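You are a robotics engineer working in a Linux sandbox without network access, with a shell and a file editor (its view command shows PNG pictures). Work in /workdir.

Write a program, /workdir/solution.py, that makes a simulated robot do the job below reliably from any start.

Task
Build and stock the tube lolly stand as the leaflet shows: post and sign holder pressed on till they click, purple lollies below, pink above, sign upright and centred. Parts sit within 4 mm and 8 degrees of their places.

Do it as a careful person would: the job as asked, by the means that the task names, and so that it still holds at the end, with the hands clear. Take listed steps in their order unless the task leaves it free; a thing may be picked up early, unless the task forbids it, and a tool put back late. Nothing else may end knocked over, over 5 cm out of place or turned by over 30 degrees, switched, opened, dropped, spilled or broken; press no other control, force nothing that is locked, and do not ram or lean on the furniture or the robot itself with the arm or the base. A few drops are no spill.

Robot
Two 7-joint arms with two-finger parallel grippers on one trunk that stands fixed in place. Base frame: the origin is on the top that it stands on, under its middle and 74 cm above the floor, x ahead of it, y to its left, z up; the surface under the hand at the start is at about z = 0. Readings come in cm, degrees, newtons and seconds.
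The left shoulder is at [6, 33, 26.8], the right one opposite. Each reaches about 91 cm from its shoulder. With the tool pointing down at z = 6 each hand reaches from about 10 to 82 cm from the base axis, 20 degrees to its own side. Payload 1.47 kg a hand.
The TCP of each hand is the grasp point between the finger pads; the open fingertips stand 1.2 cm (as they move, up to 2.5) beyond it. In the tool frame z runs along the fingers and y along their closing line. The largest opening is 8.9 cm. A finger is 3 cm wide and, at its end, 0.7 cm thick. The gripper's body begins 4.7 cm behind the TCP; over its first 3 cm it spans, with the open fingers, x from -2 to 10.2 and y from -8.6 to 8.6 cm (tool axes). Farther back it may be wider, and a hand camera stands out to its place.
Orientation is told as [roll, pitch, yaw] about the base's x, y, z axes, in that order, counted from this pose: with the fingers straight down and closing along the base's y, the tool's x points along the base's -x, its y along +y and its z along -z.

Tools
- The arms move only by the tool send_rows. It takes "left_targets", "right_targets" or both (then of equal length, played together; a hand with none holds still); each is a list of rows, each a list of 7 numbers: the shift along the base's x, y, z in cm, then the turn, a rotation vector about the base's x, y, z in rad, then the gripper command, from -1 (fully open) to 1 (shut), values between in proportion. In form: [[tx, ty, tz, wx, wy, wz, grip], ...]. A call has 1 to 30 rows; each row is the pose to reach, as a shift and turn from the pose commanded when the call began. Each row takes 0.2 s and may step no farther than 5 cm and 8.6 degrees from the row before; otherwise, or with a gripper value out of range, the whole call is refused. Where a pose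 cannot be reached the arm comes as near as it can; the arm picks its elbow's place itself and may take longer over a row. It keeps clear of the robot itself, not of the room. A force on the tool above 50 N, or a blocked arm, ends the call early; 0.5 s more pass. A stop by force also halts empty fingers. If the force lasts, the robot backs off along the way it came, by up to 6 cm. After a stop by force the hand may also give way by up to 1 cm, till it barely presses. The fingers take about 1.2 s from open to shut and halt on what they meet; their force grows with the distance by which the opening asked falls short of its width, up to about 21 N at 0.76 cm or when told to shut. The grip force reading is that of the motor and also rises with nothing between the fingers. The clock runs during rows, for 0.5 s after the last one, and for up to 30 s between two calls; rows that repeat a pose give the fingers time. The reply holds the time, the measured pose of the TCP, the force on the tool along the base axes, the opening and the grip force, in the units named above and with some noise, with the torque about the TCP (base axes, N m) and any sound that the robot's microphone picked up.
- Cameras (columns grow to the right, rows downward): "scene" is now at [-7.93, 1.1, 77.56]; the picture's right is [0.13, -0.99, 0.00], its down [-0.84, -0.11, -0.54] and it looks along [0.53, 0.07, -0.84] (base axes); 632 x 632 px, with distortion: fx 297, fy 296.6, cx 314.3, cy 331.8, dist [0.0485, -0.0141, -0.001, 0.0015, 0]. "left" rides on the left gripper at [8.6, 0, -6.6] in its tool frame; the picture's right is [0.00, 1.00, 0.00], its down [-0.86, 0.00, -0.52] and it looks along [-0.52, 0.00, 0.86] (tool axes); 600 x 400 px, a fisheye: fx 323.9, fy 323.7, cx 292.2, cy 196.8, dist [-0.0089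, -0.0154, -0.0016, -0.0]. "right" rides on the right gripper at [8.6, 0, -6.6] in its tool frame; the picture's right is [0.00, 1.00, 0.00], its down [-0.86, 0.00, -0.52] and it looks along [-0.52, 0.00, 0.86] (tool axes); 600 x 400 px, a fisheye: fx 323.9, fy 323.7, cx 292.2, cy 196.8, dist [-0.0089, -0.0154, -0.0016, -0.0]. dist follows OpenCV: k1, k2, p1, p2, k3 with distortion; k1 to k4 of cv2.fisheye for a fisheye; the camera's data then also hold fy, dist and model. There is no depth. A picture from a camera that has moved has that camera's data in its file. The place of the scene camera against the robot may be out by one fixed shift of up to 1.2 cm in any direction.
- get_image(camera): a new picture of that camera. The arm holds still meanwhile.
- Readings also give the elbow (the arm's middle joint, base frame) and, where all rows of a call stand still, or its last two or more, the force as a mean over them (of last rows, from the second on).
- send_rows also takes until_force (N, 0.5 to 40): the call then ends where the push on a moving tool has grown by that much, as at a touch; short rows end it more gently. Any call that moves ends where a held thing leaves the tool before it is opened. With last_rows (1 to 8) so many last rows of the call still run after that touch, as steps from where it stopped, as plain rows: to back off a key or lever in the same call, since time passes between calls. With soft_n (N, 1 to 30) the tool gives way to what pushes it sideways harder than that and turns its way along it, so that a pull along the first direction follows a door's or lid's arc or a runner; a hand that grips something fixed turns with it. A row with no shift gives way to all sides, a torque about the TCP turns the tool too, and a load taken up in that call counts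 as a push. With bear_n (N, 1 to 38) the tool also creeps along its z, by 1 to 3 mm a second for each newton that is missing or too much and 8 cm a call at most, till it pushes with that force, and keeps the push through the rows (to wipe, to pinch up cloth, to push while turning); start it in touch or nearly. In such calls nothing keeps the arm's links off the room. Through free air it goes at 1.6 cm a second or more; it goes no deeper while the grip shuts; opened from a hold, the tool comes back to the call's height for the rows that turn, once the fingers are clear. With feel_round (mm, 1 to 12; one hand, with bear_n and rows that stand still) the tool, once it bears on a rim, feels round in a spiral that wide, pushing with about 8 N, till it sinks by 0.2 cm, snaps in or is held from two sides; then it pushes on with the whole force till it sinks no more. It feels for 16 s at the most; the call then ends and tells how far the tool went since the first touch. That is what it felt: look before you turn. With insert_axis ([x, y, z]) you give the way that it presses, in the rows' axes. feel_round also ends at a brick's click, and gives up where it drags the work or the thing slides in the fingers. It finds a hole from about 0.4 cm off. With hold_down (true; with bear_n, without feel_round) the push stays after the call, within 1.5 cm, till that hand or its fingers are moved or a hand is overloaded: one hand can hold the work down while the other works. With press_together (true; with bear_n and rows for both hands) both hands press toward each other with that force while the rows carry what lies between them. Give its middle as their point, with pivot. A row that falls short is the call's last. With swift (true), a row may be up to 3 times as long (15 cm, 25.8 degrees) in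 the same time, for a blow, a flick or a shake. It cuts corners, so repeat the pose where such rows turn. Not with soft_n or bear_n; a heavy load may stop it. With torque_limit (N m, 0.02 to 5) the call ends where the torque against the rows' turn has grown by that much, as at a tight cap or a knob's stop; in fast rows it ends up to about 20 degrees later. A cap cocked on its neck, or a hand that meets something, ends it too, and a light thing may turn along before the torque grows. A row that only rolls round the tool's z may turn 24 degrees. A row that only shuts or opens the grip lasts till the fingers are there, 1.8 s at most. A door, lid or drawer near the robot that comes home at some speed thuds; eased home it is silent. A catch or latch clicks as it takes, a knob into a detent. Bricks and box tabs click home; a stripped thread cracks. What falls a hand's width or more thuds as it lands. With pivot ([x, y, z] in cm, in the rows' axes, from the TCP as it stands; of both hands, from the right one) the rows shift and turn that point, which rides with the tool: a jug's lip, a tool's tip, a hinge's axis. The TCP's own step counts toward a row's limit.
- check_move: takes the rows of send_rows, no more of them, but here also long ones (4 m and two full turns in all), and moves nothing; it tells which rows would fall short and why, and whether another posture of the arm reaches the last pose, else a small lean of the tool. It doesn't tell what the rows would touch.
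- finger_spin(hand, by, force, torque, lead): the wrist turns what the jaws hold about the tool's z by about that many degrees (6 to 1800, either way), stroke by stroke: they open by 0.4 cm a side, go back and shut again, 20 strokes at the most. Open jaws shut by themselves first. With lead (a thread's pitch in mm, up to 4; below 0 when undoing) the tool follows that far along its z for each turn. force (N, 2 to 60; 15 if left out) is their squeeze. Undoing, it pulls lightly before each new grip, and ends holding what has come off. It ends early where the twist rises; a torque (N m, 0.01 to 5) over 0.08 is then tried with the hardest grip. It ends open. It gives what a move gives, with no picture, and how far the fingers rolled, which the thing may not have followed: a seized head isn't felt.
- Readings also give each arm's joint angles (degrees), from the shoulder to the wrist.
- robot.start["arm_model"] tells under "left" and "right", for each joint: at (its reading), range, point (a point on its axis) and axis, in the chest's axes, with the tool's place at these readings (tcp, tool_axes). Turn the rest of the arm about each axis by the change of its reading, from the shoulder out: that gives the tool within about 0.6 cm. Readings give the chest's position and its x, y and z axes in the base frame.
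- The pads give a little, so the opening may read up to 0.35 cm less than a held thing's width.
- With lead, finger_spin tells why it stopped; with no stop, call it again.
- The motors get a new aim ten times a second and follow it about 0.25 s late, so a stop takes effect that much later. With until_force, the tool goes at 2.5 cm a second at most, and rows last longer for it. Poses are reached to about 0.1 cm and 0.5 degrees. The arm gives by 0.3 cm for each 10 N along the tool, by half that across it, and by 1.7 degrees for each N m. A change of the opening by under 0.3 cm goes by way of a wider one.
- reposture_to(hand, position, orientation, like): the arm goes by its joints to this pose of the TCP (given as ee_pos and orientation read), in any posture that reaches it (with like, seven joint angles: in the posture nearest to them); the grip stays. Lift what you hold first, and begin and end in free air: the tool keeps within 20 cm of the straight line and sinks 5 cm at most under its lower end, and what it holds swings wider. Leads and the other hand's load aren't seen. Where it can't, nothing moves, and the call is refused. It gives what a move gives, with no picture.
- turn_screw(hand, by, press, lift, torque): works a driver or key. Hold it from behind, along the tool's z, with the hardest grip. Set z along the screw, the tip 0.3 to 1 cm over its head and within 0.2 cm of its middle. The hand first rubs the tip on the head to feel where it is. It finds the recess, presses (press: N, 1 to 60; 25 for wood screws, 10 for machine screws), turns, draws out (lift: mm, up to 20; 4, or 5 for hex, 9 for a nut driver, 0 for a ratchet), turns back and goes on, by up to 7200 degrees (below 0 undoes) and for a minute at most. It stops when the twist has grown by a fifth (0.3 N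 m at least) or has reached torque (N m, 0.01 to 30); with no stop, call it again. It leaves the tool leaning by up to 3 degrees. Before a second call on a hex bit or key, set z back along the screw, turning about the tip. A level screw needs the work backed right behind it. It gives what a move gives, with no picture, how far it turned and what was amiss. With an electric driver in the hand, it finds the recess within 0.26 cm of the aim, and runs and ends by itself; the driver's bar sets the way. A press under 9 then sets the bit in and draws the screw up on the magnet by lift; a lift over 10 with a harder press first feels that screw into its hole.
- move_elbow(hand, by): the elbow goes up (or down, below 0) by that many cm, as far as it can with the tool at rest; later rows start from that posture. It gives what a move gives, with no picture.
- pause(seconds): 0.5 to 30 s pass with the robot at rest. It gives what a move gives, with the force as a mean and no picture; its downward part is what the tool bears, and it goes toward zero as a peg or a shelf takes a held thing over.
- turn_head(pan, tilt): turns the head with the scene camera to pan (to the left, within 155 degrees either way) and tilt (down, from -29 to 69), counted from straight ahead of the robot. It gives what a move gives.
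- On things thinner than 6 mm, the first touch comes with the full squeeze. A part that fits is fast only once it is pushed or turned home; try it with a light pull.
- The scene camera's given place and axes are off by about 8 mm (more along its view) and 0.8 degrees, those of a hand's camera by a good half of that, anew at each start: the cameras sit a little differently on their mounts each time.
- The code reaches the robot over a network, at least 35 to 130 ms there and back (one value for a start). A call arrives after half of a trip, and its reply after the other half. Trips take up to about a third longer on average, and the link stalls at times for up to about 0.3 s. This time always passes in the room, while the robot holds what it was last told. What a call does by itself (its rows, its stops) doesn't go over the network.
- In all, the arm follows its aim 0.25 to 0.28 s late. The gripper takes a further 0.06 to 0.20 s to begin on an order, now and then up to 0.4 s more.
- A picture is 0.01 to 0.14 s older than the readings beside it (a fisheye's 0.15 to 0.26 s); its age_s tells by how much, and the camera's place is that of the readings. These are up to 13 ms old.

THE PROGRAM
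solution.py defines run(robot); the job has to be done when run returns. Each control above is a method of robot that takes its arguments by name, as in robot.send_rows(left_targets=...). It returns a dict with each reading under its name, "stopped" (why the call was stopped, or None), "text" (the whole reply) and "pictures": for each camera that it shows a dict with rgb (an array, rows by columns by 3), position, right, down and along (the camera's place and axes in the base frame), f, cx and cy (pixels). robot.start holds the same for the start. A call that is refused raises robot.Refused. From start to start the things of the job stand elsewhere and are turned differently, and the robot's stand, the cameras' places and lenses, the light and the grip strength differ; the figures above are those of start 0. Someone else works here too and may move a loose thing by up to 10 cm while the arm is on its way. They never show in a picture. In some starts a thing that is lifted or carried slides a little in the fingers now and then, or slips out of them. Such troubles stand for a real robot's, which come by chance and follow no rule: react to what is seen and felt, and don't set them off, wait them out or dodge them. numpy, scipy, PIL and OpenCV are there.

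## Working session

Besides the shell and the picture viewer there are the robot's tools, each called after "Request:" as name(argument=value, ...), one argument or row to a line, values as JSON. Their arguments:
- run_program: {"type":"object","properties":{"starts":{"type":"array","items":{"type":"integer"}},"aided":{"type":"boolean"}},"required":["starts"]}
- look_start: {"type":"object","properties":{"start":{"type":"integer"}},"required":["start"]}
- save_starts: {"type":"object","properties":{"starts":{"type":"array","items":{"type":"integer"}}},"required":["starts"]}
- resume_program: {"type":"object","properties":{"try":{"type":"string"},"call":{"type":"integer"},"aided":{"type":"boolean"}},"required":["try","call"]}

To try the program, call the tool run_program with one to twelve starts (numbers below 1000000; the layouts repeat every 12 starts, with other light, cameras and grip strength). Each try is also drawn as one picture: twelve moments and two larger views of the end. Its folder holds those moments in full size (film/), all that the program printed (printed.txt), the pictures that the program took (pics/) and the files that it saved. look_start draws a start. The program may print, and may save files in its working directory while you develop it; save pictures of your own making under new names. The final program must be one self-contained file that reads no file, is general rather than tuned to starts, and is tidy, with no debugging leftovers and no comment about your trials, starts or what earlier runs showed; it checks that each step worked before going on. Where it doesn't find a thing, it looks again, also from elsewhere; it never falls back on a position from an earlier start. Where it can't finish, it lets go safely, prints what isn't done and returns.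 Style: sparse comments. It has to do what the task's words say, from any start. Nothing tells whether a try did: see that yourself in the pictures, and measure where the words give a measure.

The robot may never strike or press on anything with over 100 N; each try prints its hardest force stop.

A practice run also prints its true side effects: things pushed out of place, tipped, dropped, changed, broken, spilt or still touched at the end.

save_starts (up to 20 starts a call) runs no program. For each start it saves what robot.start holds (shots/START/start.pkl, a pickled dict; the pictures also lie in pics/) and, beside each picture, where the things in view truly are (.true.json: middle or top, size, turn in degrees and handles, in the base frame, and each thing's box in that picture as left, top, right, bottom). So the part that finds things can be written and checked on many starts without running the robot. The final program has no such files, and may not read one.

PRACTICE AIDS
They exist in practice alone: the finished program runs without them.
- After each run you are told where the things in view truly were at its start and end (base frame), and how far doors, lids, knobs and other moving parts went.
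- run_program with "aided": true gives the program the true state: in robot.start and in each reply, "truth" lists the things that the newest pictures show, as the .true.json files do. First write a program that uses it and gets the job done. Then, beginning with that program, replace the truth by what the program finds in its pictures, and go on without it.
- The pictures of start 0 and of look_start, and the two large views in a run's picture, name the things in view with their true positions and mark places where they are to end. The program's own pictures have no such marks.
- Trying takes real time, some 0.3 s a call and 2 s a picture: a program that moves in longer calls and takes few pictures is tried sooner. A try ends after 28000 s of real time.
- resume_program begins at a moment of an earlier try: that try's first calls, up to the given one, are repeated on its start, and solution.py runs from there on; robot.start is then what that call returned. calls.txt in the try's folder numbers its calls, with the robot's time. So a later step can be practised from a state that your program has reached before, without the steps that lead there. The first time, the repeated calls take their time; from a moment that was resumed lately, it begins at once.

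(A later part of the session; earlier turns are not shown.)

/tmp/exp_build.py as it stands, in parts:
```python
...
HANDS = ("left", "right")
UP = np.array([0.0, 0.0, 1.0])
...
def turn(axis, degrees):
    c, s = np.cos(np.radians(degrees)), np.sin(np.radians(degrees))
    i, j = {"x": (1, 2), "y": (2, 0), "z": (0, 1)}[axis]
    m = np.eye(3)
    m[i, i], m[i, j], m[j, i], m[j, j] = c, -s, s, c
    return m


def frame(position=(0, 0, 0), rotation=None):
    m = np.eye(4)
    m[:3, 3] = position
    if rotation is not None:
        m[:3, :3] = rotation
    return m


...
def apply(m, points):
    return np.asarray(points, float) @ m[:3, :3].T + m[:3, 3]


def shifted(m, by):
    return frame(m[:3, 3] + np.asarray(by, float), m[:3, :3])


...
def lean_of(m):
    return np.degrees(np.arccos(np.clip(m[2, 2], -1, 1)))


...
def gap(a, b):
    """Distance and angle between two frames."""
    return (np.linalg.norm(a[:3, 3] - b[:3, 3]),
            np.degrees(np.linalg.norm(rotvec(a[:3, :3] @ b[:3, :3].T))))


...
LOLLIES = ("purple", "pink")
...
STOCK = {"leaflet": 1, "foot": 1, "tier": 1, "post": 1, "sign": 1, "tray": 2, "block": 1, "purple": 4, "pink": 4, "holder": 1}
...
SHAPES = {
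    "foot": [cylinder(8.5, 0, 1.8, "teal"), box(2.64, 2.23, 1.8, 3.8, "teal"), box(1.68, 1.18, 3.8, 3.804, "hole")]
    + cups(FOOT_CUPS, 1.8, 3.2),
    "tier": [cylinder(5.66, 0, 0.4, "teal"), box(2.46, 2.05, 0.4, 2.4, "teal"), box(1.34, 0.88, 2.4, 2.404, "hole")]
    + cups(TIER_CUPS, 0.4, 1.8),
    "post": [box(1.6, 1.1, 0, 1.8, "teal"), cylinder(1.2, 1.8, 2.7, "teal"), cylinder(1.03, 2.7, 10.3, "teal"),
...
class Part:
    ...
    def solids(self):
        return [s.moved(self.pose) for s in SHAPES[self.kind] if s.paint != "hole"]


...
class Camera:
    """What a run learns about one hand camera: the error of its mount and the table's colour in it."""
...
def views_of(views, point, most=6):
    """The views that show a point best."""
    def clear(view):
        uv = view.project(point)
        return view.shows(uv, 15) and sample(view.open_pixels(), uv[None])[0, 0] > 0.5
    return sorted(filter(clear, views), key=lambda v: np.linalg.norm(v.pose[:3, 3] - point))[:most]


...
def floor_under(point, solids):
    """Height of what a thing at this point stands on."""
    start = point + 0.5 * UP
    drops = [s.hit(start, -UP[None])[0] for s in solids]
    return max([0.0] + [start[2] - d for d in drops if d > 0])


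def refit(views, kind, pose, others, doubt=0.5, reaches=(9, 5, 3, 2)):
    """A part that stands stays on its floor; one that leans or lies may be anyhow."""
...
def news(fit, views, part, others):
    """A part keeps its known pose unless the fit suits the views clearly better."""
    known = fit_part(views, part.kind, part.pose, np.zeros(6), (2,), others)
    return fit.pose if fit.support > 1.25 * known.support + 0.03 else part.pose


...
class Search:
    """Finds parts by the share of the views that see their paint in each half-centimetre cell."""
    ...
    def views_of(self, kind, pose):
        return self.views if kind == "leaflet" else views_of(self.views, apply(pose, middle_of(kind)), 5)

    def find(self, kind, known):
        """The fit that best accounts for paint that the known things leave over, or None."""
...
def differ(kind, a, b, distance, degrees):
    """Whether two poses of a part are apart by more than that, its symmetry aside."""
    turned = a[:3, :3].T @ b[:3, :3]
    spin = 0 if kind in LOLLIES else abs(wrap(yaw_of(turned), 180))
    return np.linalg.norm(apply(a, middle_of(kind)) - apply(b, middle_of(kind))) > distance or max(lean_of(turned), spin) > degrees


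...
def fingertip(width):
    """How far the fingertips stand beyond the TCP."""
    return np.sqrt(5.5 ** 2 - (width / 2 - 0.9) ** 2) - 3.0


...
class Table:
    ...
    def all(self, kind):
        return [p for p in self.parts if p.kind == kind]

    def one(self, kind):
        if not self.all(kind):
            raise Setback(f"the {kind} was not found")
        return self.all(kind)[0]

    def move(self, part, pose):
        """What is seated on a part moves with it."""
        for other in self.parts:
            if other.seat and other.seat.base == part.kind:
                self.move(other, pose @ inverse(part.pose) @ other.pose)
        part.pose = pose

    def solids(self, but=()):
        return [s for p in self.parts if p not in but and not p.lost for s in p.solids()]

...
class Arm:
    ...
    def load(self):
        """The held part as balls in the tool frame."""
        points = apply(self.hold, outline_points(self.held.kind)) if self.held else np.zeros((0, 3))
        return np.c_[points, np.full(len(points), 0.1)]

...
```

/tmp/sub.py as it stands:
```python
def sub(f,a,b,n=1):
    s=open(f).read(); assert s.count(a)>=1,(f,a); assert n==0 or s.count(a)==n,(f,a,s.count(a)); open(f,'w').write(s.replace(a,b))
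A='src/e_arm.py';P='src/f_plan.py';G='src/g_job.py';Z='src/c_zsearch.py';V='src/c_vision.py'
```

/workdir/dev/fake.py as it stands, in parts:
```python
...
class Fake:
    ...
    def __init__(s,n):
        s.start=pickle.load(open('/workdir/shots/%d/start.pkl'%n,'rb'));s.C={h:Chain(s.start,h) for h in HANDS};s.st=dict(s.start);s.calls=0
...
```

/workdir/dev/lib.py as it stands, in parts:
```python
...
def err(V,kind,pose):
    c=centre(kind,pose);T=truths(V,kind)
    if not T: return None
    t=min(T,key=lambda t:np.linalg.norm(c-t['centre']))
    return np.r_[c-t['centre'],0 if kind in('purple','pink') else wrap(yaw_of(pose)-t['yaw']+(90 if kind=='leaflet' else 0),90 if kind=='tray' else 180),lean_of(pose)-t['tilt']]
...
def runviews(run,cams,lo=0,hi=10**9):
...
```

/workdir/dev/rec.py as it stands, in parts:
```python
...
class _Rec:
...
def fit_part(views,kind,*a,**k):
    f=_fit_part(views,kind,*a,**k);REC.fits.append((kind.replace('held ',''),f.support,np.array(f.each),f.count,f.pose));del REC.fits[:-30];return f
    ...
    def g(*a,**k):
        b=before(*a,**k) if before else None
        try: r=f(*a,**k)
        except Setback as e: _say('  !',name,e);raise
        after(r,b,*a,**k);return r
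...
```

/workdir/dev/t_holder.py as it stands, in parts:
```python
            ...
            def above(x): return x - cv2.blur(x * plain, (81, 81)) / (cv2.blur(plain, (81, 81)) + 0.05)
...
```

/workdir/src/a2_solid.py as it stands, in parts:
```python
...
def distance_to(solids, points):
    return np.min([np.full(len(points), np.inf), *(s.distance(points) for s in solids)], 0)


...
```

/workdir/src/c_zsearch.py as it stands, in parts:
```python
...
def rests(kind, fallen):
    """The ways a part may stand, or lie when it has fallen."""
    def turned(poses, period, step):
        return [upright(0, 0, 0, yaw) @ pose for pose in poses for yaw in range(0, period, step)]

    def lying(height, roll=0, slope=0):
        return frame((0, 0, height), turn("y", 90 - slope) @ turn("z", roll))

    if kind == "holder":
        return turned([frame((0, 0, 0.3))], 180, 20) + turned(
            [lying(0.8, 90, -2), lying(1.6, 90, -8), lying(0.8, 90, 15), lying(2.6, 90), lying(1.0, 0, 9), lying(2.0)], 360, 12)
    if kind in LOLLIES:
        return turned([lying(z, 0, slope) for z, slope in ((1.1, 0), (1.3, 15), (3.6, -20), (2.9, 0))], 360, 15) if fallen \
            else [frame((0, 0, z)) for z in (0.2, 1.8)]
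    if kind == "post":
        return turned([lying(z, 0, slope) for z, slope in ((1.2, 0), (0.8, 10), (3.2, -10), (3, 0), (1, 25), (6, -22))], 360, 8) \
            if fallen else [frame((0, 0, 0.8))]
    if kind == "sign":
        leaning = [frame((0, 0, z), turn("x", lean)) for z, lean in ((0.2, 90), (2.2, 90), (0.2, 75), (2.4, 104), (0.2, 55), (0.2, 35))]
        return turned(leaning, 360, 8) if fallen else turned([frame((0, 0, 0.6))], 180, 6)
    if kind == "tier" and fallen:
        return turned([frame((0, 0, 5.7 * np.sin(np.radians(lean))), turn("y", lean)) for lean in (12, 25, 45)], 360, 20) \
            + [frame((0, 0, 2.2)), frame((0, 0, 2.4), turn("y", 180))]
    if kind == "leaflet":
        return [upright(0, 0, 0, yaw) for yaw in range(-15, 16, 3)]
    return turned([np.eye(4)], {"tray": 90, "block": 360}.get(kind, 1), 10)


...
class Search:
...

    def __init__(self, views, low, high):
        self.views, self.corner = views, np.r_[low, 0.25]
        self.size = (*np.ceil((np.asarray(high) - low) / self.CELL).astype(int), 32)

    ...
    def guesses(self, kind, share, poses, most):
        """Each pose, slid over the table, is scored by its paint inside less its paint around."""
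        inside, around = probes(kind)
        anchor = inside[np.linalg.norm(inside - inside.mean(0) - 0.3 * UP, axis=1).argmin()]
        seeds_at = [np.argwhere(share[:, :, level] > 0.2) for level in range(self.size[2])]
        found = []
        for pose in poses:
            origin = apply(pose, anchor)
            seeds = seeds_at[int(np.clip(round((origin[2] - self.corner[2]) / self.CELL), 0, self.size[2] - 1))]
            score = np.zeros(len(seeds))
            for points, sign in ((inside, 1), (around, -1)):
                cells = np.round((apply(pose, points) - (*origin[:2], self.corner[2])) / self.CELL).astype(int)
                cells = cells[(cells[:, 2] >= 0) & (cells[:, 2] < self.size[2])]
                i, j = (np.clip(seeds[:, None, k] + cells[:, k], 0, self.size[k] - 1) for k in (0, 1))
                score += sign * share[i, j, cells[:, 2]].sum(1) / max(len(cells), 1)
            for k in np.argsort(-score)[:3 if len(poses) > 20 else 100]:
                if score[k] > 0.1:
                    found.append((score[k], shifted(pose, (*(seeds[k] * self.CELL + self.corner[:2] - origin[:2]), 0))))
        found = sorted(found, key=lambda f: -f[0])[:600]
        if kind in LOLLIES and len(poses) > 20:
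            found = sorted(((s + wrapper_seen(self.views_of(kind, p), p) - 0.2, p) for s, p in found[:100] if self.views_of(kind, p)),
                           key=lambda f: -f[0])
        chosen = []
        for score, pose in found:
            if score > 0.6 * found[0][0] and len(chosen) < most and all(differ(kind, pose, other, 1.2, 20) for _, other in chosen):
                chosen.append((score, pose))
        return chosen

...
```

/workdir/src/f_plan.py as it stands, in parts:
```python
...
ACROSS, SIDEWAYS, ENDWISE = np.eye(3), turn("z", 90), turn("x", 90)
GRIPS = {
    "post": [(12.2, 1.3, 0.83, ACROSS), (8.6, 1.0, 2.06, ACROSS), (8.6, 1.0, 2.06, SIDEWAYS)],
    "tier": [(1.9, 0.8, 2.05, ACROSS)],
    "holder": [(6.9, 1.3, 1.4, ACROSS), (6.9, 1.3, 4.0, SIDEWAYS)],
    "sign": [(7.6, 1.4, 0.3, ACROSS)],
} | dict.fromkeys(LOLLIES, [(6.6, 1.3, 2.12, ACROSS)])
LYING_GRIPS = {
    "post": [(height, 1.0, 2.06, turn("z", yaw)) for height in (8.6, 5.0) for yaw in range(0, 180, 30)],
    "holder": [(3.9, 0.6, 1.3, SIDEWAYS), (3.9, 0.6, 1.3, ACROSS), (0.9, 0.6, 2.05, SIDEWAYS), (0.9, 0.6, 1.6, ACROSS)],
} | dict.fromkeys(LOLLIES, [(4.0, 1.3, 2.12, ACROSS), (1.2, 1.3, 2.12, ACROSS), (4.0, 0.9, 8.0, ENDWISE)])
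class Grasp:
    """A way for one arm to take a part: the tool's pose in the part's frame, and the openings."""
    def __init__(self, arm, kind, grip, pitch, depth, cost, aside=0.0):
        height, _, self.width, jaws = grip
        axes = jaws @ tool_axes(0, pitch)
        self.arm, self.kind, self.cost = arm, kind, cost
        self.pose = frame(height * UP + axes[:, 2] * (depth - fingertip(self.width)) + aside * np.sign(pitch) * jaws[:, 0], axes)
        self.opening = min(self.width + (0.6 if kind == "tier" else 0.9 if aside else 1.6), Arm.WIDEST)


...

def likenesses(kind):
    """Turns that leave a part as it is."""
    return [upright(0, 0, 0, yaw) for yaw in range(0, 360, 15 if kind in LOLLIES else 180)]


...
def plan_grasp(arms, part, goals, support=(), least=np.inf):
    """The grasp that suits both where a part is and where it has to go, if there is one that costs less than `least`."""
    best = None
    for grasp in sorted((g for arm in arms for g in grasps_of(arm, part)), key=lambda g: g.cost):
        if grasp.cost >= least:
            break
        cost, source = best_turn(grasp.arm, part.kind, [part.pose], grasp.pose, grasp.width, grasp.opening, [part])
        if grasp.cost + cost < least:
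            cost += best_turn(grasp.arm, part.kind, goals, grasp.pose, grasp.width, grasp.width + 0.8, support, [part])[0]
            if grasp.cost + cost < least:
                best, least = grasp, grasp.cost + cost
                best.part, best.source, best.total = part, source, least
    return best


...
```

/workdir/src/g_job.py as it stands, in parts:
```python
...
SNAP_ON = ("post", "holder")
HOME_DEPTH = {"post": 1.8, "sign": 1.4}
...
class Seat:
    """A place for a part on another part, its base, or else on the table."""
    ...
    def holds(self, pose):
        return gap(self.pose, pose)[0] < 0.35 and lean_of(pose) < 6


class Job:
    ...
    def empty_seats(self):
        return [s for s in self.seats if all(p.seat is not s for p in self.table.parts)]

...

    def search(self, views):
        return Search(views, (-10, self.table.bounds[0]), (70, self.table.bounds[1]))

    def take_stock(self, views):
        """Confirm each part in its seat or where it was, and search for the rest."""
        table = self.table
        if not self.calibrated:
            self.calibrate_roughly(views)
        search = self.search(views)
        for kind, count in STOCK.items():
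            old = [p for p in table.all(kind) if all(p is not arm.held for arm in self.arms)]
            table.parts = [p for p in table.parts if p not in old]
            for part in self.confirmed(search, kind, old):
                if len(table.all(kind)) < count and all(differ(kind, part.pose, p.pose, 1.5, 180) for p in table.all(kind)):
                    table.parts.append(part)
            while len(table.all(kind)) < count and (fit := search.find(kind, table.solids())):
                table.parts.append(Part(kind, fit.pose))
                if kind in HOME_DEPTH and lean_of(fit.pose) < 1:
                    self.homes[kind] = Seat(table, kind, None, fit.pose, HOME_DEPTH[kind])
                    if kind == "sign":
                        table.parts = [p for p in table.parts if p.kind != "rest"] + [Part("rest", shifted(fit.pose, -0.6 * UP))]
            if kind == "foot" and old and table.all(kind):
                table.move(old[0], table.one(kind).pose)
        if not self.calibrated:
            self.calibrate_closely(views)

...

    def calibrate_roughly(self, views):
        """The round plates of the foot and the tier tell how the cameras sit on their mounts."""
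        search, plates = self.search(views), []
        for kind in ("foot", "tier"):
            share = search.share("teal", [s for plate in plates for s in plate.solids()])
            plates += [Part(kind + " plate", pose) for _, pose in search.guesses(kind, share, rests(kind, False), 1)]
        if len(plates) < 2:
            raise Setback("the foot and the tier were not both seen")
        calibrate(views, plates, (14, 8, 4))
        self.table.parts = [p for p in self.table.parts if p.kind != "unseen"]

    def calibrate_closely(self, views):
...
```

```bash
cd /workdir && python3 - <<'E'
exec(open('/tmp/sub.py').read())
# grips
sub(P,'(8.6, 1.0, 2.06, ACROSS), (8.6, 1.0, 2.06, SIDEWAYS)]','(7.6, 1.0, 2.06, ACROSS), (7.6, 1.0, 2.06, SIDEWAYS)]')
sub(P,'for height in (8.6, 5.0)','for height in (7.6, 5.0)')
a=open(P).read()
i=a.index('        self.pose = frame(height * UP');j=a.index('def likenesses')
a=a[:i]+'''        self.pose = frame(height * UP + axes[:, 2] * (depth - fingertip(self.width)) + aside * jaws[:, 0], axes)
        self.opening = min(self.width + (0.6 if kind == "tier" else 0.9 if 0 < abs(aside) < 1 else 1.6), Arm.WIDEST)

    def is_flush(self):
        """Whether the pads shut on the gripped spot, and not on something wider beside it."""
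        pads = np.mgrid[-1.6:1.6:17j, -1:1:2j, -4:0.1:22j].reshape(3, -1).T * (1, self.width / 2 + 0.1, 1) + fingertip(self.width) * UP
        return distance_to(SHAPES[self.kind], apply(self.pose, pads)).min() > 0


def grasps_of(arm, part):
    """A lying part is gripped aslant so that it can be stood up, or else from above."""
    kind = part.kind
    lying = kind in LYING_GRIPS and lean_of(part.pose) > 30
    for rank, grip in enumerate(GRIPS[kind] + (LYING_GRIPS[kind] if lying else [])):
        if not lying:
            for pitch in (0, -15, 15, -30, 30, -45, 45, -60, 60):
                for less, aside in [(0, 0), (0.6, 0)] + [(0.3, 0.8), (0, 4.1)][:bool(pitch) * (1 + (kind == "sign"))]:
                    cost = abs(pitch) / 15 + 0.2 * (pitch > 0) + 3 * rank + 2 * less + 2.4 * bool(aside)
                    yield Grasp(arm, kind, grip, pitch, grip[1] - less, cost, aside * np.sign(pitch))
        elif grip[3] is ENDWISE:
            yield from (Grasp(arm, kind, grip, 0, grip[1], 12 + abs(aside), aside) for aside in (0, -1.0, 1.0))
        else:
            for pitch, bite in itertools.product((-45, 45, -30, 30, -60, 60, -90, 90, -120, 120), (1.3, 0.85, 0.55)):
                depth = (bite - 1.5 * abs(np.cos(np.radians(pitch)))) / abs(np.sin(np.radians(pitch)))
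                yield Grasp(arm, kind, grip, pitch, depth, abs(abs(pitch) - 45) / 30 + min(rank, 2) + 3 * (1.3 - bite))


'''+a[j:]
open(P,'w').write(a)
sub(P,"for g in grasps_of(arm, part)), key","for g in grasps_of(arm, part) if g.is_flush()), key")
# search on the tier, more attitudes of the sign
sub(Z,'''    def __init__(self, views, low, high):
        self.views, self.corner = views, np.r_[low, 0.25]''','''    def __init__(self, views, low, high, floor=0.0):
        self.views, self.floor, self.corner = views, floor, np.r_[low, floor + 0.25]''')
sub(Z,'''        for pose in poses:
            origin''','''        for pose in (shifted(p, self.floor * UP) for p in poses):
            origin''')
sub(Z,'''        leaning = [frame((0, 0, z), turn("x", lean)) for z, lean in ((0.2, 90), (2.2, 90), (0.2, 75), (2.4, 104), (0.2, 55), (0.2, 35))]
''','''        leaning = [frame((0, 0, z), turn("x", lean)) for z, lean in ((0.2, 90), (2.2, 90), (2.4, 104))]
        leaning += [frame((0, 0, 0.2), turn("x", lean)) @ frame((0, 0, rise), turn("y", roll))
                    for lean in (75, 55, 35, 12) for roll, rise in ((0, 0), (90, 5.5), (-90, 5.5), (180, 9))]
''')
sub(G,'''    def search(self, views):
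        return Search(views, (-10, self.table.bounds[0]), (70, self.table.bounds[1]))
''','''    def searches(self, views):
        """One on the table, and one on the tier once that is up."""
        tiers = [tier.pose[:3, 3] for tier in self.table.all("tier") if tier.seat]
        return [Search(views, (-10, self.table.bounds[0]), (70, self.table.bounds[1])),
                *(Search(views, at[:2] - 11, at[:2] + 11, at[2] + 0.4) for at in tiers)]
''')
a=open(G).read()
i=a.index('        search = self.search(views)\n        for kind, count');j=a.index('    def calibrate_roughly')
a=a[:i]+'''        searches = self.searches(views)
        for kind, count in STOCK.items():
            old = [p for p in table.all(kind) if all(p is not arm.held for arm in self.arms)]
            table.parts = [p for p in table.parts if p not in old]
            for part in self.confirmed(searches[0], kind, old):
                if len(table.all(kind)) < count and all(differ(kind, part.pose, p.pose, 1.5, 180) for p in table.all(kind)):
                    table.parts.append(part)
            places = searches if kind in GRIPS else searches[:1]
            while len(table.all(kind)) < count and (fits := [fit for s in places if (fit := s.find(kind, table.solids()))]):
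                table.parts.append(Part(kind, max(fits, key=lambda f: f.merit).pose))
            if kind == "foot" and old and table.all(kind):
                table.move(old[0], table.one(kind).pose)
            if kind in ("sign", "block"):
                self.note_homes()
        if not self.calibrated:
            self.calibrate_closely(views)

    def note_homes(self):
        """A loose post or sign that stands in its block or rest can be put back there. Elsewhere the post stands lower or higher."""
        table = self.table
        for part in [p for p in table.parts if p.kind in HOME_DEPTH and not p.seat and lean_of(p.pose) < 1 and p.pose[2, 3] < 1]:
            if part.kind == "sign":
                table.parts = [p for p in table.parts if p.kind != "rest"] + [Part("rest", shifted(part.pose, -0.6 * UP))]
            elif table.all("block"):
                part.pose = shifted(part.pose, (floor_under(np.r_[part.pose[:2, 3], 1.7], table.solids([part])) - part.pose[2, 3]) * UP)
            if 0.5 < part.pose[2, 3] < 1:
                self.homes[part.kind] = Seat(table, part.kind, None, part.pose, HOME_DEPTH[part.kind])

    def confirmed(self, search, kind, old):
        """The parts of a kind that the views show in seats, or where they last were."""
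        others, waiting = self.table.solids(), {s.kind for s in self.empty_seats() if s.kind != kind}
        for index, seat in enumerate(self.seats):
            was = next((p for p in old if p.seat is seat), None)
            due = all(earlier.kind not in waiting for earlier in self.seats[:index])
            if seat.kind == kind and self.table.all(seat.base) and (was or due):
                pose, tilt = was.pose if was else seat.pose, 4 * (kind in LOLLIES)
                views = search.views_of(kind, pose)
                fit = views and fit_part(views, kind, pose, (0.1, 0.1, 0.3, tilt, tilt, 2), (6, 4, 2), others, pose)
                if was and (kind in (*SNAP_ON, "tier") or not fit or fit.count < 25):
                    yield was
                elif was and fit.support > 0.15 and (kind == "sign" or seat.holds(news(fit, views, was, others))):
                    yield was
                elif fit and fit.support > 0.3:
                    yield Part(kind, fit.pose, seat if kind not in SNAP_ON and seat.holds(fit.pose) else None)
        for part in old:
            if not part.seat and not part.lost:
                views = search.views_of(kind, part.pose)
                fit = views and refit(views, kind, part.pose, others)
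                if fit and fit.support > 0.3:
                    yield Part(kind, news(fit, views, part, others))
                elif not fit or fit.count < 25:
                    yield part

'''+a[j:]
open(G,'w').write(a)
sub(G,"search, plates = self.search(views), []","search, plates = self.searches(views)[0], []")
sub(G,"return gap(self.pose, pose)[0] < 0.35 and lean_of(pose) < 6","return np.linalg.norm(apply(self.pose, 4 * UP) - apply(pose, 4 * UP)) < 0.33 and lean_of(pose) < 6")
E
cat > dev/restock.py <<'E'
"""python3 dev/restock.py RUN:CALL ... : take_stock offline on the survey that ended at that call, from the state before it"""
exec(open('/workdir/dev/lib.py').read());exec(open('/workdir/dev/fake.py').read())
import sys
def job_at(run,mark,log):
    class R: start=dict(log[0][2])
    J=Job(R);J.calibrated=True;J.table.bounds[:2]=-52,66;J.table.parts=[]
    for k,p,s,l in mark[2]:
        part=Part(k,p);part.lost=l;J.table.parts.append(part)
    for part,(k,p,s,l) in zip(J.table.parts,mark[2]):
        if s: part.seat=min((x for x in J.seats if x.kind==k),key=lambda x:gap(x.pose,p)[0])
    return J
def restock(run,call,say=print):
    marks=pickle.load(open('/workdir/runs/%s/marks.pkl'%run,'rb'));log=pickle.load(open('/workdir/runs/%s/log.pkl'%run,'rb'))
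    i=max(i for i,m in enumerate(marks) if m[1]=='stock' and m[0]<=call);m,before=marks[i],marks[i-1]
    J=job_at(run,before,log);cams={h:Camera() for h in HANDS}
    for h in HANDS:
        cams[h].mount=m[3][h][0]
        if before[3][h][1] and not m[3][h][1]: min(J.table.all(before[3][h][1][0]),key=lambda p:bool(p.seat)-p.pose[2,3]/100).lost=True
    V=runviews(run,cams,max(before[0],m[0]-48),m[0]);t=time.time();J.take_stock(V)
    say('==',run,m[0],len(V),'views %.0fs'%(time.time()-t),'missing',[k for k,n in STOCK.items() if len(J.table.all(k))<n],'empty',len(J.empty_seats()))
    for p in J.table.parts:
        e=err(V,p.kind,p.pose) if p.kind in GRIPS else None
        if e is not None and (np.abs(e*(1,1,1,.03,.06)).max()>.25 or lean_of(p.pose)>3 or (not p.seat and p.pose[2,3]>1)): say('   ',p.kind,'seated'*bool(p.seat),p.pose[:3,3],'lean %.0f'%lean_of(p.pose),e)
    return J,V
if __name__=='__main__':
    for x in sys.argv[1:]: restock(x.split(':')[0],int(x.split(':')[1]))
E
(python3 dev/restock.py 040_start84:345 040_start85:300 040_start85:575 040_start86:545 040_start88:365 > /tmp/a.txt 2>&1 & python3 dev/restock.py 040_start91:185 040_start87:610 038_start{74,75,76,78,80,81,82,83}:999 > /tmp/b.txt 2>&1; wait); cat /tmp/a.txt /tmp/b.txt | cut -c1-170
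```

```text
== 040_start84 335 15 views 7s missing [] empty 6
    holder  [34.03 -3.92 13.  ] lean 0 [-0.07  0.08 -0.    0.05  0.  ]
== 040_start85 297 15 views 12s missing [] empty 8
    purple seated [35.22  0.21  1.8 ] lean 0 [-0.38  0.21 -0.1   0.   -4.  ]
    holder  [23.69 -0.05  0.88] lean 91 [-0.15  0.05  0.    0.5  -0.93]
== 040_start85 570 15 views 9s missing [] empty 1
    sign  [35.18 -2.51  5.49] lean 89 [ -0.04  -0.17   0.03 -34.71  -0.57]
    purple seated [35.22  0.21  1.8 ] lean 0 [-0.58  0.41  0.    0.    0.  ]
== 040_start86 541 15 views 4s missing [] empty 9
    post  [ 24.58 -34.01   1.15] lean 89 [-0.17  0.01  0.01 -0.44 -0.22]
    purple  [28.55 11.21  1.9 ] lean 7 [-0.07  0.12 -0.04  0.   -0.65]
== 040_start88 363 15 views 14s missing [] empty 8
    post  [30.74  4.83  1.8 ] lean 0 [ 0.04 -0.17 -0.05  8.49  0.  ]
== 040_start91 182 15 views 12s missing [] empty 9
    post  [42.32 -7.31  0.  ] lean 0 [-0.08  0.09 -0.05  9.37  0.  ]
    holder  [22.26 11.88  1.05] lean 81 [-0.02  0.21 -0.01 -2.82 -0.48]
== 040_start87 608 15 views 9s missing [] empty 1
    sign  [30.72 -6.51  0.34] lean 91 [-0.05 -0.07  0.06 -0.44  1.05]
== 038_start74 435 13 views 3s missing [] empty 0
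== 038_start75 412 14 views 4s missing [] empty 0
    sign seated [36.84  5.19 21.35] lean 0 [-0.26 -0.11  0.05  0.06 -2.  ]
== 038_start76 410 14 views 4s missing [] empty 0
== 038_start78 416 14 views 4s missing [] empty 0
== 038_start80 443 12 views 4s missing [] empty 0
== 038_start81 432 14 views 4s missing [] empty 0
== 038_start82 393 14 views 3s missing [] empty 0
== 038_start83 400 14 views 3s missing [] empty 0
```

```bash
cd /workdir && ls && wc -l src/* && cat build.sh && ls runs | tail -30
```

```text
__pycache__
build.sh
dev
keep
mont.py
pics
runs
shots
solution.py
src
start0
tabl.py
  114 src/a2_solid.py
   89 src/a_geom.py
   66 src/b_parts.py
  268 src/c_vision.py
  212 src/c_zsearch.py
  122 src/d_motion.py
  360 src/e_arm.py
  126 src/f_plan.py
  521 src/g_job.py
 1878 total
#!/bin/bash
# build.sh [extra files...]
cd /workdir
cat src/a_geom.py src/a2_solid.py $(ls src/[b-z]*.py) "$@" > solution.py
python3 -m py_compile solution.py && wc -l solution.py
032_start67
032_start68
032_start69
032_start70
032_start71
033_start72
033_start73
034_start53
035_start53
036_start53
037_start53
038_start74
038_start75
038_start76
038_start77
038_start78
038_start79
038_start80
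038_start81
038_start82
038_start83
039_start79
040_start84
040_start85
040_start86
040_start87
040_start88
040_start89
040_start90
040_start91
```

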